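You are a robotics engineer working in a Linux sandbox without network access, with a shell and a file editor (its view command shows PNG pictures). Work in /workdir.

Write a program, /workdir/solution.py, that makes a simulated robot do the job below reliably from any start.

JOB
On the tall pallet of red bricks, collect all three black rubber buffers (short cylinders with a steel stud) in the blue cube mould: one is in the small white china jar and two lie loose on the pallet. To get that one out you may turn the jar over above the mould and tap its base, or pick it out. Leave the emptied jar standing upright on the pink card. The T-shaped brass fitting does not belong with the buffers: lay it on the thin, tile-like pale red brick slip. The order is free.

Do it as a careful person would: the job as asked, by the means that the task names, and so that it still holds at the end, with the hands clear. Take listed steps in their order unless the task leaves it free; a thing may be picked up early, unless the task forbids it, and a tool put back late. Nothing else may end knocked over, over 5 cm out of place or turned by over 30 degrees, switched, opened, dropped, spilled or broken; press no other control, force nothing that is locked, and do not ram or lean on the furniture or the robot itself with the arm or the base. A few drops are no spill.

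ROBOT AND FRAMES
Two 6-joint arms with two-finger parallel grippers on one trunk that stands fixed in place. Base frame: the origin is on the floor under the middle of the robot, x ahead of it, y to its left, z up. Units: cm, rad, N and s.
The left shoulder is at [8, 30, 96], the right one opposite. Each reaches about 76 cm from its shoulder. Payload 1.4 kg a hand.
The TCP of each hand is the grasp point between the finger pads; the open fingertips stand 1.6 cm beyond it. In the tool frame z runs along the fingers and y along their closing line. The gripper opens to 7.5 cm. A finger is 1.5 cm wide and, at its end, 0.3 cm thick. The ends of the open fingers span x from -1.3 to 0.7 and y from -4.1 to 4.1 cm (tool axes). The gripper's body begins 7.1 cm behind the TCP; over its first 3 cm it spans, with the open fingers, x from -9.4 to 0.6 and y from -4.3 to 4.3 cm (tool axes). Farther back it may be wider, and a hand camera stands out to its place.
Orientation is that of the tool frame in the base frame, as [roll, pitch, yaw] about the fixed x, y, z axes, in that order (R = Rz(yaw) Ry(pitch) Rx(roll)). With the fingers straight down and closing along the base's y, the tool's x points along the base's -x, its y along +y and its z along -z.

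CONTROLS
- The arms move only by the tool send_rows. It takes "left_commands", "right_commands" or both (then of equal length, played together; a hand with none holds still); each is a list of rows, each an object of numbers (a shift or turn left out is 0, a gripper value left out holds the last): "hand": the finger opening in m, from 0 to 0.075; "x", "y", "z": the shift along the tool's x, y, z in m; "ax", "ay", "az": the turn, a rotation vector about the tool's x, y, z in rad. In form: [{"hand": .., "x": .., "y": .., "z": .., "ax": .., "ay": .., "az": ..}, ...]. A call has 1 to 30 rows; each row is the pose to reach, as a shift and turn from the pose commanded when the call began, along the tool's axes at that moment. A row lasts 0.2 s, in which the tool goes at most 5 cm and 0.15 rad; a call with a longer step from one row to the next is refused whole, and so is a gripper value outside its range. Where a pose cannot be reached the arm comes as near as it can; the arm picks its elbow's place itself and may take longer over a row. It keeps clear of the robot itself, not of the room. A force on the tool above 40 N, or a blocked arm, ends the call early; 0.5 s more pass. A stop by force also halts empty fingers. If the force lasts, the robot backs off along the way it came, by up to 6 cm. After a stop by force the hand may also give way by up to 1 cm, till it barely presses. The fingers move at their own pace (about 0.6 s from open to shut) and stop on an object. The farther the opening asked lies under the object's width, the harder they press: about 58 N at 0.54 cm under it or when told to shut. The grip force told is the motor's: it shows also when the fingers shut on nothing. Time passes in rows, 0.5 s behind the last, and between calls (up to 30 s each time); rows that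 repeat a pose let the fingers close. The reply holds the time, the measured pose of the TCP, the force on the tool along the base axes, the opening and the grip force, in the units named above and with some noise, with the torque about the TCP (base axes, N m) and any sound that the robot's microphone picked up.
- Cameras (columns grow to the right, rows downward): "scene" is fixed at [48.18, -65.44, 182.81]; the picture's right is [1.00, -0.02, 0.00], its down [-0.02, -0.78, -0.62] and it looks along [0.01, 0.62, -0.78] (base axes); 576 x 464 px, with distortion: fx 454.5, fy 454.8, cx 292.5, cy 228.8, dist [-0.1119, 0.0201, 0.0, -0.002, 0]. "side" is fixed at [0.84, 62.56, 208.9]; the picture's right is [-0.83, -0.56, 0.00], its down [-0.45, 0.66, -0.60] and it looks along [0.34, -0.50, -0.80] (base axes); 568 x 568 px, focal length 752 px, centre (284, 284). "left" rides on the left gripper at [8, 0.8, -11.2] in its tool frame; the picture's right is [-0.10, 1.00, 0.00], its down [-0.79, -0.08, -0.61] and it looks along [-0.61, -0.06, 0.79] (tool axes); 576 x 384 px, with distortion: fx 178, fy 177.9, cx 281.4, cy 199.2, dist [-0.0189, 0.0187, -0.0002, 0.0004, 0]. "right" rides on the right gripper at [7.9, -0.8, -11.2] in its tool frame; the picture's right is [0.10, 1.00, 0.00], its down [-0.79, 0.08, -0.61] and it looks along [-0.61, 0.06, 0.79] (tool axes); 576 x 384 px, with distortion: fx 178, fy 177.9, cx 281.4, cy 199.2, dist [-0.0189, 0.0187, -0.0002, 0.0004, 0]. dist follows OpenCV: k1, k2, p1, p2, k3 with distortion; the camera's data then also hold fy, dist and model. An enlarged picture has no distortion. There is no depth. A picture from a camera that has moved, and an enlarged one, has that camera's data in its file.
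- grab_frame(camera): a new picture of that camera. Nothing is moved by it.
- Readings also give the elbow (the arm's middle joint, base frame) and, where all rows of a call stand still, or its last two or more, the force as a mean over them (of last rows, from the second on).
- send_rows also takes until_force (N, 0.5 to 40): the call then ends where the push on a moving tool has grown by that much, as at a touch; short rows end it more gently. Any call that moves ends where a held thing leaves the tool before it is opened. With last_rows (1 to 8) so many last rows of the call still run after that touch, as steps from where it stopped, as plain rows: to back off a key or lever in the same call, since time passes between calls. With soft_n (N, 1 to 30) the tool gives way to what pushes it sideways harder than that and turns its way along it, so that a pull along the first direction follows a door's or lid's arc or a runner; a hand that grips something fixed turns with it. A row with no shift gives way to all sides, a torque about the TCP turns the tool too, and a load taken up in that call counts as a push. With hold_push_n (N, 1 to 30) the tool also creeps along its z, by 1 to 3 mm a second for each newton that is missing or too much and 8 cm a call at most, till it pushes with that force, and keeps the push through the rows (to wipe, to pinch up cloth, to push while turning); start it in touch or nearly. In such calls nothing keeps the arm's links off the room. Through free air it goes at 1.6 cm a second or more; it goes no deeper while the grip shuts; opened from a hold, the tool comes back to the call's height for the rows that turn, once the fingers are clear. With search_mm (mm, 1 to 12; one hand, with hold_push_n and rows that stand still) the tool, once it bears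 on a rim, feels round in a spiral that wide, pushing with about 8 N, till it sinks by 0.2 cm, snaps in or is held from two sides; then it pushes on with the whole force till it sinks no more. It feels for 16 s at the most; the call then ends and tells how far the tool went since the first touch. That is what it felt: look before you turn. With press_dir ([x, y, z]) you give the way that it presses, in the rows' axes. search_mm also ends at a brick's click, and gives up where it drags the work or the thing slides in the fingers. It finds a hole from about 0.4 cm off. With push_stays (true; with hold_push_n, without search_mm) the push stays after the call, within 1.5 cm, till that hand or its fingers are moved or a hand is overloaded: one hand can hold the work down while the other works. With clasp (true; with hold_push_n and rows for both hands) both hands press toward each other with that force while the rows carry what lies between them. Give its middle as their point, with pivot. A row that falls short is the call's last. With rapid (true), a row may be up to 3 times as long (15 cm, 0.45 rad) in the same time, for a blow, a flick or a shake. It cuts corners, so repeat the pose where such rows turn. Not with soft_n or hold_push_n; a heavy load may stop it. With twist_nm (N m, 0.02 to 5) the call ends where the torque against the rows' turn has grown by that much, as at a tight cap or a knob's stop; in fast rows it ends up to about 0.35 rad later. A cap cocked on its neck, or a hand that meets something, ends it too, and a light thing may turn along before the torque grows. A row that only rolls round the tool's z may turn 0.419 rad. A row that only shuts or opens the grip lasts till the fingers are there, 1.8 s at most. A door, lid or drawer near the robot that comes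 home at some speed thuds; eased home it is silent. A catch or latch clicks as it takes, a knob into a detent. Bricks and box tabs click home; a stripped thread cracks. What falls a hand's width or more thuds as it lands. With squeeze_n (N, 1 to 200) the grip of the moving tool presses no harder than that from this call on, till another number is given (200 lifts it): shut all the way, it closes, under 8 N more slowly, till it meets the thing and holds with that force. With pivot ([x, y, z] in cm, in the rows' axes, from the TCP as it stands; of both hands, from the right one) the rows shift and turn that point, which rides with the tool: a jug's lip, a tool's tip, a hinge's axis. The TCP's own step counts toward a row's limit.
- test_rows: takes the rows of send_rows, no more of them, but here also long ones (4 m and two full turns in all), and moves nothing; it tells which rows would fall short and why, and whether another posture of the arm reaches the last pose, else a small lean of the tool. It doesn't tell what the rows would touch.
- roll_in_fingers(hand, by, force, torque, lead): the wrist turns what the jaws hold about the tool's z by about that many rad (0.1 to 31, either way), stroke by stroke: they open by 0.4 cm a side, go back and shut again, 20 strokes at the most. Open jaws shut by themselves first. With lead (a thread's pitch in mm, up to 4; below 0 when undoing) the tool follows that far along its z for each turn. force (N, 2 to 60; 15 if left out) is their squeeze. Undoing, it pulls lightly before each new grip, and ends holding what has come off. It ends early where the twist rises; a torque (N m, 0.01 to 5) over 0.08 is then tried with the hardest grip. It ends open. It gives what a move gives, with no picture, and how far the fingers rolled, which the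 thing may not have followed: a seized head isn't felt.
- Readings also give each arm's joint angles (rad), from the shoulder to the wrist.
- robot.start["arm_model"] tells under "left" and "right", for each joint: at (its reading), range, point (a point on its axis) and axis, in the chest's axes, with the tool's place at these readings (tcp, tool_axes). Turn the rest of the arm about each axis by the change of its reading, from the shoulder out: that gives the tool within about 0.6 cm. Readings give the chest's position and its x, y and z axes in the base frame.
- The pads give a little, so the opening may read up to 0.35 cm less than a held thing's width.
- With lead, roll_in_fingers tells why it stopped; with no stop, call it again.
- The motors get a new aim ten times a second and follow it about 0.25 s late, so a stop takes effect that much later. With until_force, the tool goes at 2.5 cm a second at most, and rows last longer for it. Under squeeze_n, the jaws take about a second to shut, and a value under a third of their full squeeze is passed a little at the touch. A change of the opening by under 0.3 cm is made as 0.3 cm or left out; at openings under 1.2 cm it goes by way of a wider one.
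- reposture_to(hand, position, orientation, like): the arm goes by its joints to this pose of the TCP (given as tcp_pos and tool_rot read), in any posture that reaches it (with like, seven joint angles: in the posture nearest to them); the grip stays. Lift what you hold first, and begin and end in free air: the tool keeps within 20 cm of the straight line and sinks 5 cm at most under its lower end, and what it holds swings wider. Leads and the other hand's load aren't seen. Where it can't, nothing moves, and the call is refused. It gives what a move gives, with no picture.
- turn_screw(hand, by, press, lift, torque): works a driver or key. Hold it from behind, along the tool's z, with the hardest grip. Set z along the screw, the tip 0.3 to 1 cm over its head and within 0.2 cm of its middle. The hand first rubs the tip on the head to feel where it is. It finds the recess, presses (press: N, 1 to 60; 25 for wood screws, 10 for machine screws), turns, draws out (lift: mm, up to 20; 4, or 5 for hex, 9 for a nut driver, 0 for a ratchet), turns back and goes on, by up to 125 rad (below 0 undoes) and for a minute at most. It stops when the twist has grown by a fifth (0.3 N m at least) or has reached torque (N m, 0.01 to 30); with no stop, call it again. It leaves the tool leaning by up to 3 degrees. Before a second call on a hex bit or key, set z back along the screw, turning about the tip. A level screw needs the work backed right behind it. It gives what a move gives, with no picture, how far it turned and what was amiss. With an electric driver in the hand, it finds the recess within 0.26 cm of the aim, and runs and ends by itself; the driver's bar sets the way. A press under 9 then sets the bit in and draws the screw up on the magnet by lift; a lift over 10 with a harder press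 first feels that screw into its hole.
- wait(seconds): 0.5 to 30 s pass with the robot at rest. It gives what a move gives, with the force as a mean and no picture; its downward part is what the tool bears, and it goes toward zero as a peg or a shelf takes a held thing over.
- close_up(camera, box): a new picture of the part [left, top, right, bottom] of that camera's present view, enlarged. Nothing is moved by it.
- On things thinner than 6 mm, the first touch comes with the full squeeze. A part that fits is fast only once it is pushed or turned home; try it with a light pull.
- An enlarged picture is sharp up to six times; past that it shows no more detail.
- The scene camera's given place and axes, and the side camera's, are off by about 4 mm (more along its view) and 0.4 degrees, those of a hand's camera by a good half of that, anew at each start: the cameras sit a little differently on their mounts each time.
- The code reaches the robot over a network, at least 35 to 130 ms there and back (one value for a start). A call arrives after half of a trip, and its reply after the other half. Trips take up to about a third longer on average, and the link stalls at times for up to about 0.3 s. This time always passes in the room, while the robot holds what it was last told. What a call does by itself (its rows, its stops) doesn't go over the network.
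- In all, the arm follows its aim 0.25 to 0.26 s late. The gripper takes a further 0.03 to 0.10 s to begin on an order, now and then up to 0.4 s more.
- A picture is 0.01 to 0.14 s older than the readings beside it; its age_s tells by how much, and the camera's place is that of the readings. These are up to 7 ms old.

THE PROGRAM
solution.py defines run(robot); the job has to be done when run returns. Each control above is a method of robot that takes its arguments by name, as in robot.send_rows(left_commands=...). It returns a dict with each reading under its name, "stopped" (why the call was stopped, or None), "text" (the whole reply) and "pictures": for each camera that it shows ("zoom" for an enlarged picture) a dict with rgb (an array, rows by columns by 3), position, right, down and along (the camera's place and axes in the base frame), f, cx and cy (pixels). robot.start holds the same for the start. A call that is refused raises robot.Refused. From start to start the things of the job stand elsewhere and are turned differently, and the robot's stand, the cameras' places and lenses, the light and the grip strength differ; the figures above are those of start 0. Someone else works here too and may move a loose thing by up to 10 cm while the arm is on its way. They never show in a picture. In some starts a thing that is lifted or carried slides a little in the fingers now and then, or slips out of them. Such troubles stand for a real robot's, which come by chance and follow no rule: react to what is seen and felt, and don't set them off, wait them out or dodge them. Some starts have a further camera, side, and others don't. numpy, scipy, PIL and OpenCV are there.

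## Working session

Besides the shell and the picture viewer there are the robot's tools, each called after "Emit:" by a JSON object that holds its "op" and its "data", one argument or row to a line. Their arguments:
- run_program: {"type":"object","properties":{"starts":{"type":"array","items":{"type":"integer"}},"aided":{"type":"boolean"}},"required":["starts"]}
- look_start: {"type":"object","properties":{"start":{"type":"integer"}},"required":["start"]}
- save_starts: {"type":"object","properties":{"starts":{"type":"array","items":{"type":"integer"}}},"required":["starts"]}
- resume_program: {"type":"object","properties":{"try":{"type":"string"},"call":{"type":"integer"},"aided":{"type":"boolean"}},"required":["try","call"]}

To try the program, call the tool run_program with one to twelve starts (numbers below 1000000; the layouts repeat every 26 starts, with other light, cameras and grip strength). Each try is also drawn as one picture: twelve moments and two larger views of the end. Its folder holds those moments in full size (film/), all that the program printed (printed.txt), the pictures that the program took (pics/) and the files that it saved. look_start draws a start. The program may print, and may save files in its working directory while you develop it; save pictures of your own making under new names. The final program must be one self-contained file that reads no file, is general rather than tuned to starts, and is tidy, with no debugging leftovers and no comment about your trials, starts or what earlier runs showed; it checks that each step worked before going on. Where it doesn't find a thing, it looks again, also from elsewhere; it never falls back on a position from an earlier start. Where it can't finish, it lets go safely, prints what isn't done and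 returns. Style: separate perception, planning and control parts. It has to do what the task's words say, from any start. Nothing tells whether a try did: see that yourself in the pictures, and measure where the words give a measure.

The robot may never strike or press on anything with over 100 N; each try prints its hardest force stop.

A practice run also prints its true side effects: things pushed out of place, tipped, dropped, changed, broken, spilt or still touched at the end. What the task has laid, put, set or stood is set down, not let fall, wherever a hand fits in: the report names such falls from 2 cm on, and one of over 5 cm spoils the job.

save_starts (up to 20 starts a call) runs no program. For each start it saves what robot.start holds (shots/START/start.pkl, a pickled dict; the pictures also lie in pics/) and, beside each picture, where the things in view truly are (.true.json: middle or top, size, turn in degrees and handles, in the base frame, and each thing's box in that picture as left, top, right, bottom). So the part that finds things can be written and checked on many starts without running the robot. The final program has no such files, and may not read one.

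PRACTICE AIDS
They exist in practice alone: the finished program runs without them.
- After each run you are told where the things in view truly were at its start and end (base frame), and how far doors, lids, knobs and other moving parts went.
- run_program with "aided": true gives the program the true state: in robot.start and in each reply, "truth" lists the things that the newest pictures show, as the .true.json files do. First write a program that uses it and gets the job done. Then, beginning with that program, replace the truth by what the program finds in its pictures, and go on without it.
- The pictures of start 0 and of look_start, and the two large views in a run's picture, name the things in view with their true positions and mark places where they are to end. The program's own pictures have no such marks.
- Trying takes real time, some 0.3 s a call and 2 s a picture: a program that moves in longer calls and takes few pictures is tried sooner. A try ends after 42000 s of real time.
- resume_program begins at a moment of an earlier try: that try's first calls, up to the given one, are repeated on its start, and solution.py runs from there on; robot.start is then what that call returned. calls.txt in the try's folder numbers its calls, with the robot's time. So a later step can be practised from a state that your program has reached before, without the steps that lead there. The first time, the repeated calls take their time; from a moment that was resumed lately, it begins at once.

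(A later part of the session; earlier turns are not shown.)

```bash
cd /workdir && cat src/35_world.py
```

```text
def _buffer_hint(ring):
    plate = ring('light', 1.2, BUFFER_BODY)
    return (ring('grey', 1.2, BUFFER_BODY) * ramp(plate - ring('light', 0.4, 1.2, 2.0), 0.1, 1.2)
            * ramp(plate - ring('light', 2.8, BUFFER_BODY), -0.2, 0.8))


def _lying_buffer_hint(ring):
    body = ring('light', 0.8, BUFFER_RADIUS)
    return ramp(ring('light', 3.6, 1.0) - body, 0.1, 1.2) * ramp(-ring('blue', 0.8, BUFFER_RADIUS), -0.5, 0)


def _jar_hint(ring):
    rim = ring('light', 3.65, 6.3)
    apart = ramp(rim - ring('light', 5.6, 5.0), 0, 1.2) + 0.5 * (1 - ring('grey', 5.6, 5.0))
    return (ring('grey', 3.65, 6.3) * ring('grey', 3.0, 4.5) * np.minimum(apart, 1) * ramp(rim, 3.9, 4.6)
            * ramp(rim - ring('light', 1.9, 4.0), -0.5, 0.4))


def _slip_hint(ring):
    top, around = ring('light', 3.5, SLIP_HEIGHT), ring('light', 13.0, 0.0)
    return (ring('pale', 4.5, SLIP_HEIGHT) * ring('pale', 2, SLIP_HEIGHT) * (0.3 + ring('pale', 8.5, SLIP_HEIGHT))
            * ramp(top - around, 0.0, 0.3) * ramp(ring('brick', 13.0, 0.0), 0.1, 0.4))


# How much a place looks like a shape, from mean cues on level rings about it.
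HINTS = {
    BUFFER: _buffer_hint,
    LYING_BUFFER: _lying_buffer_hint,
    JAR: _jar_hint,
    SLIP: _slip_hint,
    MOULD: lambda ring: ring('blue', 5.3, 0.7) * ring('blue', 5.3, 10.3) * (1 - 0.5 * ring('blue', 9.5, 5.4)),
    TEE: lambda ring: ring('brass', 0.6, 1.0) * (0.5 + ring('brass', 1.7, 1.0)) * (1 - ring('brass', 4.5, 1.0)),
    CARD: lambda ring: ring('pink', 3.0, 0.2) * (0.4 + ring('pink', 5.5, 0.2)) * (1 - ring('pink', 9.5, 0.2)),
}


def hints(view, camera, shape, places, screen=None):
    toward = unit((camera[:3, 3] - places) * [1, 1, 0])

    def ring(cue, radius, height, nearer=0.0):
        pixels, depth = view.project((places + toward * nearer)[:, None] + lathe([(radius, height)], 10), camera)
        shown = view.shows(pixels, depth, screen)
        return np.average(view.sample(cue, pixels), 1, shown + 1e-3)

    return HINTS.get(shape, HINTS[shape.kind])(ring) * view.shows(*view.project(places + UP * shape.height / 2, camera))


def on_level(spread, shape):
    """Spreads for fit_outlines of a thing that stands on its surface."""
    return np.array([spread, spread, 0, 0, 0, spread * 0.3 / shape.radius if shape.symmetry else 0])


def cover(view, camera, screen, shape, top):
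    """The card or pale brick that covers its colour best, with its top near a point; and its misfit."""
    colour = 'pink' if shape is CARD else 'pale'
    corners = shape.parts[0].points[:4]
    rim = np.concatenate([np.linspace(a, b, 7)[1:-1] for a, b in zip(corners, np.roll(corners, 1, 0))])
    outward = np.sign(rim) * (np.abs(rim) == corners[0]) * [1, 1, 0]
    spots = np.concatenate([rim + outward * gap for gap in (-2.5, -0.7, 0.7, 1.5)])
    worth = np.repeat([0.4, 0.6, -0.6, -0.4], len(rim))

    def poses(choices):
        return pose(np.r_[top[:2], shape.level] + choices * [1, 1, 0], about(2, choices[:, 2]))

    def cost(choices):
        pixels, depth = view.project(apply(poses(choices), spots), camera)
        return -np.where(view.shows(pixels, depth, screen), view.sample(colour, pixels) - 0.5, 0) @ worth

    choice, misfit = search(cost, [-shape.radius] * 2 + [-0.3], [shape.radius] * 2 + [np.pi], count=150, rounds=14)
    return Thing(shape, poses(choice[None])[0]), misfit


def guesses(view, camera, screen, shape, place):
    """Things that might stand at a place which looks like a shape."""
    top, eye = place + UP * shape.height, camera[:3, 3]
    if shape is CARD:
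        return [cover(view, camera, screen, CARD, top)[0]]
    if shape is SLIP:       # the thick brick has the same colour
        higher = top + (eye - top) * (THICK_HEIGHT - SLIP_HEIGHT) / max(eye[2] - top[2], 8)
        covers = cover(view, camera, screen, SLIP, top), cover(view, camera, screen, THICK_BRICK, higher)
        return [min(covers, key=lambda found: found[1])[0]]
    return [Thing(shape, flat_pose(*place, yaw)) for yaw in np.arange(0, max(shape.symmetry, 0.1) - 0.01, 30 * DEG)]


def best_fit(sight, trials, obstacles):
    """The one of the trial things that can be fitted to the pictures best, or None."""
    first = 3.0 if trials[0].shape not in FLAT else 1.2
    for reaches in (first * np.array([1, 0.75, 0.5, 0.33]), (0.7, 0.5, 0.35, 0.35)):
        for thing in trials:
            fit_outlines(sight, [thing], [on_level(3.0, thing.shape)], reaches=reaches, obstacles=obstacles)
        trials = sorted((t for t in trials if t.seen > MIN_SEEN), key=lambda t: -t.support)[:3]
    return trials[0] if trials else None


def is_free(shape, places, obstacles, overlap=0.0):
    """Which of the places leave room for a shape."""
    room = min(1.0, shape.height / 2 - 0.1)
    gaps = [o.distance(places + UP * (room + 0.1)) for o in obstacles if o.shape.height > 1]
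    return np.min(gaps + [np.full(len(places), np.inf)], 0) > room - overlap


def find(sight, shape, centre, radius, obstacles):
    """Things of a shape that stand at the level of a centre, near it; the best supported first."""
    view = sight.views[0]
    camera = sight.camera(view)
    steps = np.arange(-radius, radius, min(1.0, shape.radius / 3.6))
    grid = np.stack(np.meshgrid(steps, steps, [0.0]), -1).reshape(-1, 3)
    places = grid[np.linalg.norm(grid, axis=1) < radius] + centre
    places = places[is_free(shape, places, obstacles)]
    if shape is not SLIP:       # which is found before the stack that it lies on
        places = places[np.min([o.distance(places) for o in obstacles], 0) < 1.0]
    if not len(places):
        return []
    bulky = [o for o in obstacles if o.shape.parts and o.shape not in FLAT]
    screen = view.screened([o.hull for o in bulky if radius > 5 or o.distance(centre) > 5], camera)
    merit, found = hints(view, camera, shape, places, screen), []
    for stack in (o for o in obstacles if o.shape is STACK):
        x, y, _ = apply(inverse(stack.pose), places).T
        merit[np.maximum(-x, y) > BOARD_WIDTH + 2] *= 0.3       # beside the pallet
    for attempt in range(8):
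        if merit.max() < 0.12 or attempt > 3 and found:
            break
        place = places[merit.argmax()]
        merit[np.linalg.norm(places - place, axis=1) < 1.2 * shape.radius] = 0
        thing = best_fit(sight, guesses(view, camera, screen, shape, place), obstacles)
        wanted = 0.45 if shape is MOULD else MIN_SUPPORT        # nothing else is blue
        if thing and thing.support > wanted and is_free(shape, thing.place[None], obstacles, 1.0)[0]:
            found.append(thing)
    return sorted(found, key=lambda t: -t.support)


def rough_error(sight, things, spread):
    """The error of the sight with which the things' colours show where they should."""
    view = sight.views[0]
    camera, mount = sight.camera(view), nudged(sight.mount, sight.error)[:3, 3]

    def cost(changes):
        back = turn(-changes[:, 3:])
        merit = sum(hints(view, camera, t.shape, mount + rotate(back, t.place - mount - changes[:, :3]))
                    for t in things if t.kind in HINTS)
        return 0.03 * ((changes / spread) ** 2).sum(1) - merit

    change = search(cost, -2.2 * spread, 2.2 * spread, count=200, rounds=12)[0]
    return difference(nudged(nudged(sight.mount, sight.error), change), sight.mount)


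def fit_stack(sights, mould, things):
    """The brick stack, from the columns over the pallet whose foot and top both look like brick."""
    steps = np.arange(-70.0, 71.0)
    feet = np.stack(np.meshgrid(steps, steps, [0.0]), -1).reshape(-1, 3) + mould.place
    votes = np.zeros(len(feet))
    for thing in things:        # each stands either on the stack or beside it
        under = thing.distance(feet + UP * (thing.place[2] - PALLET_TOP)) < 0.1
        votes[under] += 3 if thing.place[2] > BRICK_TOP - 1 else -3
    for sight in sights:
        view = sight.views[0]
        camera = sight.camera(view)
        screen = view.screened([t.hull for t in things if t.shape not in FLAT], camera)
        pixels, depth = view.project(feet[:, None] + UP * [[0.6], [BRICK_HEIGHT - 0.3]], camera)
        shown = view.shows(pixels, depth, screen)
        brick = view.sample('brick', pixels)
        votes += (brick * shown).min(1) - ((1 - brick) * shown).max(1)
    votes = np.tanh(votes).reshape(len(steps), -1).astype(np.float32)
    samples = np.stack(np.meshgrid(np.arange(-7.5, 23), np.arange(-59.0, 8, 1.5), [0.0]), -1).reshape(-1, 3)
    signs = np.where((samples[:, 0] > 0) & (samples[:, 1] < 0), 1, -1)

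    def corners(choice):
        return pose(np.c_[choice[:, :2], 0 * choice[:, 0]], about(2, choice[:, 2]))

    def cost(choice):
        cells = (apply(corners(choice), samples)[..., :2] - steps[0]).astype(np.float32)
        return -(cv2.remap(votes, cells, None, cv2.INTER_LINEAR) * signs).mean(1)

    choice, _ = search(cost, [-20, -15, -60 * DEG], [35, 45, 60 * DEG], count=200, rounds=25)
    return Thing(STACK, shifted(corners(choice[None])[0], mould.place))


class World:
    """What is known of the things on the pallet."""

    COUNTS = {MOULD: 1, JAR: 1, SLIP: 1, THICK_BRICK: 1, CARD: 1, TEE: 1, BUFFER: 3}
    WORK_AREA = np.array([52.0, 0.0, PALLET_TOP])

    def __init__(self):
        self.things = []
        self.pallet = Thing(PALLET, flat_pose(0, 0, PALLET_TOP))
        self.stack = None
        self.overviews = []
        self.fallen = set()     # kinds of things that may have toppled
        self.dropped = set()    # those that have not been set down since
        self.hideouts = set()   # kinds of vessels that may hold a buffer which shows nowhere

    @property
    def solids(self):
        return self.things + [s for s in (self.pallet, self.stack) if s]

    @property
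    def centre(self):
        return self.one(MOULD).place if self.one(MOULD) else self.WORK_AREA

    def all(self, shape):
        return [t for t in self.things if t.kind is shape]

    def one(self, shape):
        return next(iter(self.all(shape)), None)

    def lacking(self):
        return [shape for shape, count in self.COUNTS.items() if len(self.all(shape)) < count]

    def contents(self, vessel):
        return [t for t in self.things if holds(vessel, t)]

    def vessel_of(self, thing):
        return next((v for v in self.things if holds(v, thing)), None)

    def forget(self, thing):
        self.things = [t for t in self.things if t is not thing and not holds(thing, t)]

    def note_fall(self, thing, middle):
        """A carried thing has left the fingers at a point."""
        self.fallen.add(thing.kind)
        self.dropped.add(thing.kind)
        for vessel in self.all(MOULD) + self.all(JAR):
            if thing.kind is BUFFER and np.linalg.norm((middle - vessel.place)[:2]) < vessel.shape.radius + 2:
                self.hideouts.add(vessel.shape)

    def presume(self, shape):
        """Take a lacking buffer to be in the vessel of this shape, if that may hide one."""
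        vessel = self.one(shape)
        if vessel and shape in self.hideouts and BUFFER in self.lacking():
            self.things.append(Thing(BUFFER, shifted(vessel.pose, UP * JAR_FLOOR), spread=0.3, sure=True))
            self.hideouts.remove(shape)

    def relocate(self, thing, to):
        """Give a thing a new pose, and take its contents along; False where it cannot be."""
        vessel = self.vessel_of(thing)
        if vessel and vessel.shape is JAR and np.linalg.norm((to[:3, 3] - vessel.place)[:2]) > JAR_PLAY:
            return False
        for inmate in self.contents(thing):
            inmate.pose = shifted(inmate.pose, to[:3, 3] - thing.place)
        thing.pose = to
        return True

    def fitted(self, sight, error, spread):
        """Copies of the sight and the things, fitted to each other from a first guess of the error."""
        sight, things = replace(sight, error=error), [replace(t) for t in self.things]
        fit_outlines(sight, things, [on_level(t.spread, t.shape) for t in things], spread,
                     obstacles=things + self.solids[len(things):])
        return sight, things

    def observe(self, sight, spread, focus=None):
        """Fit the sight's error and the known things; seek those that are not where they were."""
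        def agreement(fit):
            return sum(t.seen * (t.support - 0.4) for t in fit[1])

        def doubtful(thing):
            if thing is focus:
                return thing.seen > 0.25 and thing.support < (0.9 if thing.kind in self.fallen else 0.7)
            return thing.seen > 0.5 and thing.support < 0.7 and thing.shape not in (SLIP, THICK_BRICK)

        guess = sight.error
        for again in (True, False):
            fit = self.fitted(sight, guess, spread)
            if again and spread[0] > 0.4 and agreement(fit) < 0.4 * sum(t.seen for t in fit[1]):
                rough = rough_error(sight, self.things, spread)
                other = self.fitted(sight, rough, spread)
                if agreement(other) > agreement(fit):
                    fit, guess = other, rough
            sight.error = fit[0].error
            for thing, found in sorted(zip(self.things, fit[1]), key=lambda pair: -pair[0].shape.radius):
                thing.seen, thing.support = found.seen, found.support
                if found.support > 0.5 and found.seen > 0.15:
                    self.relocate(thing, found.pose)
            if not (again and any([self.seek(sight, thing) for thing in self.things if doubtful(thing)])):
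                break
        for thing in self.things:
            if thing.seen > 0.5 and thing.support > MIN_SUPPORT:
                steepness = unit(sight.views[0].camera[:3, 3] - thing.place)[2]
                thing.spread = min(thing.spread, max(0.15, 0.12 / max(steepness, 0.12)))

    def find(self, sight, kind, centre, radius, obstacles):
        """Things of a kind, in all the forms that it may have taken; the likeliest first."""
        forms = [kind] + (TOPPLED.get(kind, []) if kind in self.fallen else [])
        found = [thing for form in forms for thing in find(sight, form, centre, radius, obstacles)]
        return sorted((t for t in found if t.shape is kind or t.seen > 0.6), key=lambda t: -t.credit)

    def seek(self, sight, thing):
        """Look for a thing around its last place; whether it was found elsewhere."""
        vessel, contents = self.vessel_of(thing), self.contents(thing)
        if vessel and vessel.shape is MOULD:
            return False
        others = [s for s in self.solids if s is not thing and s not in contents]
        radius = 2.0 if vessel or thing.support > 0.7 else 13.0
        for found in self.find(sight, thing.kind, thing.place, radius, others):
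            away = np.linalg.norm(found.place - thing.place)
            better = found.credit > thing.credit + (0.06 if away < 2.5 else 0.2)
            if better and found.kind is thing.kind and away < radius + 3 and self.relocate(thing, found.pose):
                thing.shape, thing.spread = found.shape, 0.6
                return True
        return False

    def shows(self, thing):
        """Whether the last look showed the thing, or the vessel that it is in."""
        return any(t and t.seen > 0.2 and t.support > 0.5 for t in (thing, self.vessel_of(thing)))

    def prune(self, sight, things):
        """Forget those things that the sight should have shown, but shows neither in outline nor in colour."""
        view = sight.views[0]
        for thing in list(things):
            kept = thing not in self.things or self.vessel_of(thing) or thing.shape is MOULD and self.contents(thing)
            if thing.seen > 0.6 and thing.support < 0.4 and not kept:
                around = thing.place + lathe([(0.3, 0), (1.2, 0)], 6)
                if thing.kind is not TEE or hints(view, sight.camera(view), TEE, around).max() < 0.3:
                    self.forget(thing)

    def add(self, thing):
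        """Take in a thing if one of its kind is lacking and its place is free."""
        twins = [t for t in self.things if (t.shape in FLAT) == (thing.shape in FLAT)
                 and np.linalg.norm(t.place - thing.place) < 0.7 * max(t.shape.radius, thing.shape.radius)]
        if thing.kind in self.lacking() and not twins:
            self.things.append(thing)
            if thing.shape is JAR:
                self.hideouts.add(JAR)
                self.presume(JAR)

    def discover(self, sight, anywhere=False):
        """Add the lacking things that the sight shows; anywhere, small ones also up on the bricks.

        Unsure things that it does not show give way to those that it does.
        """
        unsure = [t for t in self.things if not (t.sure or self.shows(t))]
        for thing in unsure:
            self.forget(thing)
        wanted = [(shape, shape.level) for shape in (MOULD, JAR, SLIP, CARD, TEE, BUFFER)]
        if anywhere:
            wanted += itertools.product((TEE, BUFFER), (BRICK_TOP + SLIP_HEIGHT, BRICK_TOP))
        for shape, level in wanted:
            if {shape, THICK_BRICK if shape is SLIP else shape} & set(self.lacking()):
                for thing in self.find(sight, shape, np.r_[self.centre[:2], level], 44.0, self.solids + unsure):
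                    self.add(thing)
        for thing in unsure:
            self.add(thing)

    def map_stack(self, sight):
        self.overviews.append(sight)
        if self.one(MOULD):
            self.stack = fit_stack(self.overviews[-4:], self.one(MOULD), self.things)


def mounting_error(view, tool, opening):
    """How far a hand's camera sits from its given place (tool frame), by the dark fingers' outline."""
    points, outward = finger_outline(opening)

    def cost(shifts):
        outside, inside = (sum(view.sample('bright', view.project(apply(tool, points + gap * outward
                                                                        - shifts[:, None]))[0]) for gap in gaps)
                           for gaps in ((0.05, 0.15), (-0.05, -0.15)))
        return 0.3 * (shifts ** 2).sum(1) - np.sqrt(np.maximum(outside - inside, 0)).mean(1)

    return search(cost, [-1.3] * 3, [1.3] * 3, count=400, rounds=20)[0]


def held_pose(sight, shape, held):
    """A carried thing's pose in the tool frame as the hand's pictures show it, or None."""
    tool = inverse(sight.views[0].camera) @ sight.mount     # in the camera's frame
    thing = Thing(shape, tool @ held)
    depth = 0.6 if shape is JAR else 0.0        # a small thing's size tells too little of it
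    fit_outlines(Sight(sight.views, sight.mount, difference(tool, sight.mount)), [thing],
                 [np.r_[0.6, 0.6, depth, [8 * DEG] * 3]], reaches=COARSE_TO_FINE[1:])
    return inverse(tool) @ thing.pose if thing.seen > 0.25 and thing.support > 0.45 else None
```

```bash
cd /workdir && cat src/50_planning.py; cat dev/lib.py dev/sab2.py dev/ts.py
```

```text
# =============================================================================
# Planning
# =============================================================================

CLASH = 10.0                # cost of a pose that all but touches something or is at the end of the reach
RULED_OUT = 1000.0
HOVER = 9.0                 # how far the empty hand stays above a grip or a release when it travels


@dataclass
class Way:
    """A key pose of the tool and the way up from it. The fields may hold many ways.

    For each cm that it rises, the pivot moves aside by drift, and the tool tilts
    outward about it, along the bearing, by rate.
    """
    key: np.ndarray
    pivot: np.ndarray
    bearing: np.ndarray
    drift: np.ndarray
    rate: np.ndarray

    def through(self, heights):
        heights = np.asarray(heights, float)
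        swing = about(2, self.bearing)[..., None, :, :]
        tilt = swing @ about(1, -self.rate[..., None] * heights) @ np.swapaxes(swing, -1, -2)
        rise = (UP + self.drift)[..., None, :] * heights[:, None]
        pivot, key = self.pivot[..., None, :], self.key[..., None, :, :]
        return pose(pivot + rise + rotate(tilt, key[..., :3, 3] - pivot), tilt @ key[..., :3, :3])

    def at(self, height):
        return self.through([height])[0]

    def between(self, start, end):
        return self.through(np.linspace(start, end, int(abs(end - start)) + 2))

    def up_from(self, tool, height):
        """Poses that lead up to a height alongside this way, from a pose that is near it."""
        tools = self.between(min(tool[2, 3] - self.key[2, 3], height), height)
        return shifted(tools[1:], tool[:3, 3] - tools[0, :3, 3])

    def select(self, index):
        return Way(*(values[index, ...] for values in vars(self).values()))


@dataclass(eq=False)
class Grip:
    """A way of taking a thing: the fingertips come down to a point of it and close there."""
    point: tuple            # in the thing's frame
    width: float
    opening: float
    squeeze: float
    heading: float = None   # of the tool in the thing's frame; None if the thing is round
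    cost: float = 0.0
    rise: float = 0.0       # of the point for each rad of tilt beyond 30 degrees
    give: float = 0.5       # how much nearer than the width the fingers may come

    def is_on(self, opening):
        """Whether shut fingers that stand this far apart have the thing between them."""
        return max(0.15, self.width - self.give) < opening < self.width + 0.7


def _across(point, width, quarters, give=0.5, cost=0.0):
    """Grips from the given quarter turns: with ample room beside the fingers, or with little."""
    return [Grip(point, width, min(width + room, 7.0), 60, k * np.pi / 2, cost + tightness, give=give)
            for room, tightness in ((2.4, 0.0), (1.3, 1.2)) for k in quarters]


def _socket_grips():
    """Grips on one end of the tee, for where there is no room on both sides of it."""
    return [grip for k in range(3) for grip in
            _across(about(2, k * np.pi / 2) @ [2.1, 0, 0.3], 2 * TEE_RADIUS, [k + 2], cost=5.0)]


GRIPS = {
    BUFFER: [Grip((0, 0, BUFFER_BODY + 0.2), 2 * STUD_RADIUS, 2.4, 60),
             Grip((0, 0, BUFFER_BODY + 0.45), 2 * STUD_RADIUS, 1.7, 60, cost=2.0)],
    JAR: [Grip((0, side * (JAR_MOUTH + JAR_RIM) / 2, JAR_HEIGHT - 2.4), JAR_RIM - JAR_MOUTH, 3.0, 35, rise=1.7)
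          for side in (-1, 1)],
    TEE: _across((0, 0.2, 0.3), TEE_LENGTH, (1, 3)) + _across((0, 0.65, 0.3), TEE_WIDTH, (0, 2)) + _socket_grips(),
    LYING_BUFFER: (_across((-0.9, 0, 0.6), 2 * BUFFER_RADIUS, (0, 2), give=1.2)
                   + _across((0, 0, 0.6), BUFFER_HEIGHT, (1, 3), give=2.6)),
    TEE_ON_BRANCH: _across((0, 0, 1.2), TEE_LENGTH, (1, 3)) + _across((0, 0, 0.6), 2 * TEE_RADIUS, (0, 2), 0.7),
    TEE_ON_END: _across((0, 0.65, 1.2), TEE_WIDTH, (0, 2)) + _across((0, 0.2, 1.2), 2 * TEE_RADIUS, (1, 3), 0.7),
}


@dataclass
class Site:
    """Where a kind of thing is set down, in the frame of the thing that receives it."""
    shape: Shape
    floor: float
    half: tuple             # how far off the site's middle it may be aimed
    bounds: tuple           # how far off it may come to rest
    lean: float             # how far it may lean when it is let go
    lift: float             # how high above the floor it may be let go
    raised: float           # how high it is lifted from where it stood
    lowered: float          # from how high it comes down to the site
    mouth: float = np.inf   # how high above the floor it has to pass through the site's middle

    def bears(self, target, thing):
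        """Whether a thing rests within the site; the tee has to lie flat."""
        off = apply(inverse(target.pose), thing.place[None])[0] - UP * self.floor
        return (np.abs(off) < [*self.bounds, 1.0]).all() and thing.shape.usual is not TEE


SITES = {
    BUFFER: Site(MOULD, MOULD_FLOOR, (2.8, 2.8), (5.0, 5.0), 50 * DEG, 6.0, HOVER, 12.0, MOULD_HEIGHT - MOULD_FLOOR),
    JAR: Site(CARD, CARD_HEIGHT, (2.0, 0.3), (4.2, 2.0), 10 * DEG, 0.0, 3.0, 3.0),
    TEE: Site(SLIP, SLIP_HEIGHT, (5.8, 2.2), (9.0, 4.6), 55 * DEG, 1.0, HOVER, 5.0),
}


def bearable(cost, thing):
    """Whether a plan will do; after failed tries also one in which the hand grazes something."""
    return cost < 2 * CLASH * min(1 + thing.tries, 3)


def heading_of(axes):
    return np.arctan2(-axes[..., 0, 1], axes[..., 1, 1])


class Planner:
    """Finds poses and paths for one arm in the world.

    as_read turns true tool poses into those that the arm has to be told.
    """

    GRASP_BOX = np.array([[-60, 60], [0, 80], [0, 2.6]]) * DEG

    def __init__(self, kinematics, as_read, world):
        self.kinematics, self.as_read, self.world = kinematics, as_read, world

    def crowding(self, tools, opening, load=None, skip=None, room=0.0, landing=False):
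        """For each run of tool poses (n x k), the cost of passing close to the solids.

        load holds the points of what is carried, in the tool frame. room is
        wanted on top of the usual gaps, for each of the k poses. In a landing,
        fingers and load may touch the flat surfaces.
        """
        fingers = finger_points(opening)
        links = self.kinematics.place(self.kinematics.joints(tools)[0])[1]
        elbow, wrist = links[..., 1:2, :], links[..., 2:3, :]
        groups = [(apply(tools, HAND_BALLS[:, :3]), HAND_BALLS[:, 3], 1.8),
                  (wrist + np.array([[0], [0.25], [0.5]]) * (elbow - wrist), LINK_RADIUS, 2.5),
                  (apply(tools, fingers), 0.0, 1.1 - 0.1 * fingers[:, 2])]
        if load is not None:
            groups.append((apply(tools, load[..., None, :, :]), 0.0, 0.8))
        cost, room = np.zeros(len(tools)), np.reshape(room, (-1, 1))
        for solid in self.world.solids:
            flat, worst = solid.shape in FLAT, np.zeros(len(tools))
            for points, radii, wanted in groups[:2] if flat and landing else groups:
                bounds = points.reshape(-1, 3)
                nearest = np.clip(solid.middle, bounds.min(0), bounds.max(0))
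                if solid is not skip and np.linalg.norm(nearest - solid.middle) < solid.shape.radius + 10:
                    gaps = (solid.distance(points.astype(np.float32)) - radii) / (wanted + room / (1 + flat))
                    worst = np.maximum(worst, 1 - gaps.min((-1, -2)))
            cost += CLASH * (worst ** 3 + (worst > 1))
        if load is not None and self.world.stack:    # keep the load over the pallet
            middles = apply(inverse(self.world.stack.pose), groups[-1][0].mean(-2))
            cost += 0.2 * np.maximum(-middles[..., 0].min(-1) - (BOARD_WIDTH - 5), 0) ** 2
        return cost

    def way_cost(self, way, height, cost, opening, load, skip, flare=0.0):
        """The given costs of many ways, plus those of reach and crowding; flare is room wanted higher up."""
        shares = np.array([0, 0.12, 0.3, 0.5, 0.7, 1])
        tools = way.through(height * shares)
        cost = cost + CLASH * self.kinematics.strain(self.as_read(tools)).max(-1) ** 3 + 8 * way.rate
        chosen = np.argsort(cost)[:240]
        chosen = chosen[cost[chosen] < 3 * CLASH]
        cost += RULED_OUT
        if len(chosen):
            room = flare * ramp(shares, 0.1, 0.6)
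            cost[chosen] += self.crowding(tools[chosen], opening, load[chosen], skip, room, landing=True) - RULED_OUT
        return cost

    def grasps(self, thing, grip, choices):
        """Ways to grip a thing; each choice is a heading off the bearing, a tilt and the way's rate."""
        swerve, tilt, rate = choices.T
        bearing = np.full(len(choices), self.kinematics.bearing(thing.place))
        yaw = bearing + swerve if grip.heading is None else np.full(len(choices), yaw_of(thing.pose))
        heading = yaw + (grip.heading or 0.0)
        tips = (FINGER_SECTIONS[0, 0] * np.cos(tilt) + FINGER_EDGE * np.sin(tilt)
                + grip.rise * np.maximum(tilt - 30 * DEG, 0))
        centre = (thing.place + rotate(about(2, yaw), grip.point)
                  - PAD_AHEAD * about(2, heading)[..., 0] + UP * tips[:, None])
        retreat = 1.0 if thing.place[2] > BRICK_TOP - 1 else 0.0    # up there the arm cannot reach straight above it
        return Way(pose(centre, tool_axes(heading, tilt)), thing.middle + 0 * centre, bearing,
                   -retreat * about(2, bearing)[..., 0], rate)

    def grasp_costs(self, thing, grip, choices):
        way = self.grasps(thing, grip, choices)
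        load = apply(inverse(way.key) @ thing.pose, thing.shape.skin)
        cost = grip.cost + 0.8 * choices[:, 0] ** 2 + (0.3 + grip.rise) * choices[:, 1]
        return self.way_cost(way, HOVER, cost, grip.opening, load, thing)

    def releases(self, shape, held, grip, choices):
        """Ways to set down a thing that has the pose held in the tool frame.

        Each choice is its place on the site, the heading off the bearing, its
        two leans, its height over the floor, and the way's retreat and rate.
        """
        x, y, swerve, pitch, sideways, lift, retreat, rate = choices.T
        site = SITES[shape.kind]
        target = self.world.one(site.shape)
        spot = apply(target.pose, np.c_[x, y, 0 * x + site.floor])
        bearing = self.kinematics.bearing(spot)
        level = np.swapaxes(held[..., :3, :3], -1, -2)
        axes = (about(2, bearing + swerve) @ about(1, -pitch) @ about(0, sideways)
                @ about(2, -heading_of(level)) @ level)
        turned, fingers = pose(np.zeros(3), axes), finger_points(grip.opening)
        middle = apply(turned @ held, UP[None] * shape.height / 2)[:, 0]
        lowest = np.minimum(apply(turned @ held, shape.skin)[..., 2].min(-1),
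                            apply(turned, fingers[fingers[:, 2] > 0])[..., 2].min(-1) - 0.15)
        key = pose(spot - np.c_[middle[:, :2], lowest - lift], axes)
        drift = ((target.place - spot) * [1, 1, 0] / (site.mouth - lift[:, None])
                 - retreat[:, None] * about(2, bearing)[..., 0])
        return Way(key, key[:, :3, 3] + middle, bearing, drift, rate)

    def release_costs(self, thing, held, grip, choices):
        shape, site = thing.shape, SITES[thing.kind]
        target = self.world.one(site.shape)
        way = self.releases(shape, held, grip, choices)
        fall = np.maximum(way.pivot[:, 2] - (target.place[2] + site.floor + shape.height / 2), 0)
        leaning = np.arccos(np.clip((way.key @ held)[:, 2, 2], -1, 1))
        cost = 0.6 * choices[:, 2] ** 2 + fall * np.minimum(0.7 + 0.25 * fall, 1.3)
        if shape.usual is TEE:      # taken on end, it has to lean so far that it settles flat
            cost += 3 * CLASH * ramp(leaning, 65 * DEG, 30 * DEG) ** 3
        else:
            cost += 2.3 * (leaning / site.lean) ** 2
        if site.shape is not MOULD:
            cost += 1.5 * ((choices[:, :2] / np.maximum(site.half, 1.5)) ** 2).sum(1)
        elif len(self.world.contents(target)) < 2:      # keep the near side free for those to come
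            off = way.pivot[:, :2] - target.place[:2]
            ahead = off @ about(2, self.kinematics.bearing(target.place))[:2, 0]
            cost += 0.5 * (8 - ahead - np.linalg.norm(off, axis=1))
        load = apply(held, shape.skin) + np.zeros((len(choices), 1, 1))
        return self.way_cost(way, max(site.lowered, 6.0), cost, grip.opening, load, thing, flare=1.2)

    @staticmethod
    def release_box(site):
        reach = np.array([*site.half, 60 * DEG, site.lean, site.lean])
        return np.r_[np.c_[-reach, reach], [[0, site.lift], [-0.1, 0.7 if site.lift else 0.1], [0, 2.6 * DEG]]]

    def plan_transfer(self, thing, grip, near=None):
        """The best choice of a grasp together with its release, and the cost of both."""
        def cost(choices):
            total = self.grasp_costs(thing, grip, choices[:, :3])
            ok = total < RULED_OUT
            if ok.any():
                held = inverse(self.grasps(thing, grip, choices[ok, :3]).key) @ thing.pose
                total[ok] += self.release_costs(thing, held, grip, choices[ok, 3:])
            return np.where(ok, total, RULED_OUT + total)

        return search(cost, *np.r_[self.GRASP_BOX, self.release_box(SITES[thing.kind])].T,
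                      rounds=16 if near is None else 28, near=near)

    def plan_release(self, thing, held, grip, near=None):
        return search(lambda choices: self.release_costs(thing, held, grip, choices),
                      *self.release_box(SITES[thing.kind]).T, count=160, rounds=28 if near is None else 14, near=near)

    def plan_path(self, start, end, opening, load=None):
        """Tool poses from start to end, arched as far as needed to pass clear of the solids."""
        first, last = (self.kinematics.joints(T)[0] for T in (start, end))

        def poses(arches, shares):
            angles = first + shares[:, None] * (last - first) + np.zeros((len(arches), 1, 1))
            angles[..., 1:4] += arches[:, None] * np.sin(np.pi * shares)[:, None] ** 0.7
            angles[..., 2] = np.maximum(angles[..., 2], min(first[2], last[2], self.kinematics.crook + 0.4))
            return self.kinematics.nearest(angles)

        def cost(arches):
            tools = poses(arches, np.linspace(0.08, 0.92, 11))
            return self.crowding(tools, opening, load, room=2.5) + 2 * (arches ** 2).sum(1)

        arch = np.zeros((1, 3))
        if cost(arch)[0] > 0.3:
            arch = search(cost, [-0.7, -0.5, -0.6], [0, 0.8, 0.2], count=40, rounds=6, near=arch[0])[0][None]
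        return np.r_[poses(arch, np.linspace(0, 1, 25)[1:-1])[0], [end]]


import sys,glob,pickle,json,time; sys.path.insert(0,'/workdir/dev')
for _f in sorted(glob.glob('/workdir/src/*.py')): exec(compile(open(_f).read(),_f,'exec'))
from mont import mont
np.set_printoptions(precision=2,suppress=True,linewidth=200)
KIND={'rubber buffer':BUFFER,'empty cube mould':MOULD,'cube mould':MOULD,'sugar bowl':JAR,'index card':CARD,'brass tee':TEE,'brick slip':SLIP}
def true_things(tr):
    out=[]
    for t in tr:
        sh=KIND.get(t['name'])
        if t['name']=='facing brick' and t['centre'][2]>106: sh=THICK_BRICK
        if sh is None: continue
        T=flat_pose(t['centre'][0],t['centre'][1],t['foot_top_z'][0],t['yaw']*DEG)
        if sh is TEE: T=T@pose([0,-0.65,0])
        out.append(Thing(sh,T))
    return out
def draw(sight,view,things,S=1.0,col=(255,0,0),im=None):
    if im is None:
        im=view.rgb.copy(); m=np.isfinite(view.screen); im[m]=im[m]*0.7+np.array([0,60,0])
        im=cv2.resize(im,None,fx=S,fy=S)
    cam=sight.camera(view)
    for t in things:
        for pts,n,cue in outline_samples(cam,t):
            px,d=view.project(apply(t.pose,pts),cam)
            for p in px:
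                if abs(p).max()<1e4: cv2.circle(im,(int((p[0]+.5)*S),int((p[1]+.5)*S)),1,col,-1)
    return im
def tool_of(r,side): return pose(r[side+'_tcp_pos'],Rotation.from_euler('xyz',r[side+'_tool_rot']).as_matrix())
def load_sights(path,start):
    L=pickle.load(open(path,'rb')); st=pickle.load(open(f'/workdir/shots/{start}/start.pkl','rb'))
    out=[]
    for l in L[1:]:
        side=l[1]; g=white_balance(st['pictures'][side]['rgb'])
        pic=list(l[2]['pictures'].values())[0]
        if len(l)==4:
            T=tool_of(l[3],side); masks=[apply(T,b) for b in hand_blocks(l[3][side+'_gripper_width'])]
            s=Sight([View(pic,g,masks)],T); s.tag=l[0]; s.side=side; s.truth=l[2]['truth']; s.q=np.array(l[3][side+'_joint angles']); out.append(s)
        else: s.views.append(View(pic,g,masks))
    return out
def start_truth(n):
    th={}
    for f in glob.glob(f'/workdir/shots/{n}/pics/000_*.true.json'):
        for t in json.load(open(f))['things']: th[(t['name'],tuple(t['centre']))]=t
    return list(th.values())
def start_of(n): return pickle.load(open(f'/workdir/shots/{n}/start.pkl','rb'))
def load_log(d): return [l for f in sorted(glob.glob(d+'/log*.pkl')) for l in pickle.load(open(f,'rb'))]
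def replay(d):
    """hand sights of a run: Sight with .side .truth .opening .n"""
    L=load_log(d); st=L[0][2]; last=st; out=[]
    G={s:white_balance(p['rgb']) for s,p in st['pictures'].items()}
    for i,(n,k,r) in enumerate(L):
        if 'left_tcp_pos' in r: last=r
        if n=='grab_frame' and k['camera'] in ('left','right'):
            side=k['camera']; T=tool_of(last,side); w=last[side+'_gripper_width']; masks=[apply(T,b) for b in hand_blocks(w)]
            s=Sight([View(r['pictures'][side],G[side],masks)],T); s.side=side; s.truth=r.get('truth'); s.opening=w; s.n=i; out.append(s)
        elif n=='close_up' and k['camera'] in ('left','right'):
            s.views.append(View(r['pictures']['zoom'],G[side],masks))
    return out
SHAPES={s.name+('' if s.usual is None else str(TOPPLED[s.usual].index(s)+1)):s for s in globals().copy().values() if isinstance(s,Shape)}
def states(d):
    """n -> (world, sight, spread, focus, camera name, truth) before each observe"""
    L=load_log('/workdir/runs/'+d); st=L[0][2]; out={}; pics=[]; truth=None; last=st
    G={s:white_balance(p['rgb']) for s,p in st['pictures'].items()}
    for n,k,r in L:
        if 'left_tcp_pos' in r: last=r
        if n=='grab_frame': cam=k['camera']; pics=[r['pictures'][cam]]; truth=r.get('truth')
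        elif n=='close_up': pics.append(r['pictures']['zoom'])
        elif n=='state':
            def make(r=r,pics=pics,cam=cam,truth=truth,last=last):
                W=World(); focus=None
                for name,T,sp,f in r['things']:
                    W.things.append(Thing(SHAPES[name],T,spread=sp))
                    if f: focus=W.things[-1]
                if r['stack'] is not None: W.stack=Thing(STACK,r['stack'])
                views=[View(p,G[cam]) for p in pics]
                for v,s in zip(views,r['screens']):
                    s=cv2.imdecode(s,0).astype(np.float32); s[s>=250]=np.inf; v.screen=s
                s=Sight(views,r['mount'],r['error']); s.cam=cam; s.truth=truth; s.last=last
                return W,s,r['spread'],focus
            out[r['n']]=make
    return out

# ---- development only: only the tee, and let it fall on the slip once ----
_SAB = [1]
_undone = Job.undone
Job.undone = lambda self: [t for t in _undone(self) if t.kind is TEE]
_descend = Job.descend
def descend(self, arm, way, start, end):
    if arm.load and _SAB:
        _SAB.pop(); arm.set_fingers(arm.load.grip.opening); arm.set_fingers(0.0)
        self.follow(arm, [arm.tool])
    _descend(self, arm, way, start, end)
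Job.descend = descend
# stack trace overlays: ts.py run n n n
import cv2,numpy as np,sys,glob
ims=[cv2.imread(glob.glob('/workdir/runs/%s/t%03d_*.jpg'%(sys.argv[1],int(i)))[0]) for i in sys.argv[2:]]
for im,i in zip(ims,sys.argv[2:]): cv2.putText(im,i,(5,20),0,0.7,(0,0,255),2)
w=max(i.shape[1] for i in ims); ims=[np.pad(i,((0,0),(0,w-i.shape[1]),(0,0))) for i in ims]
cols=1 if w>700 and len(ims)<4 else 2
if len(ims)%cols: ims.append(0*ims[0])
cv2.imwrite('/workdir/v/a.png',np.vstack([np.hstack(ims[i:i+cols]) for i in range(0,len(ims),cols)]))
```

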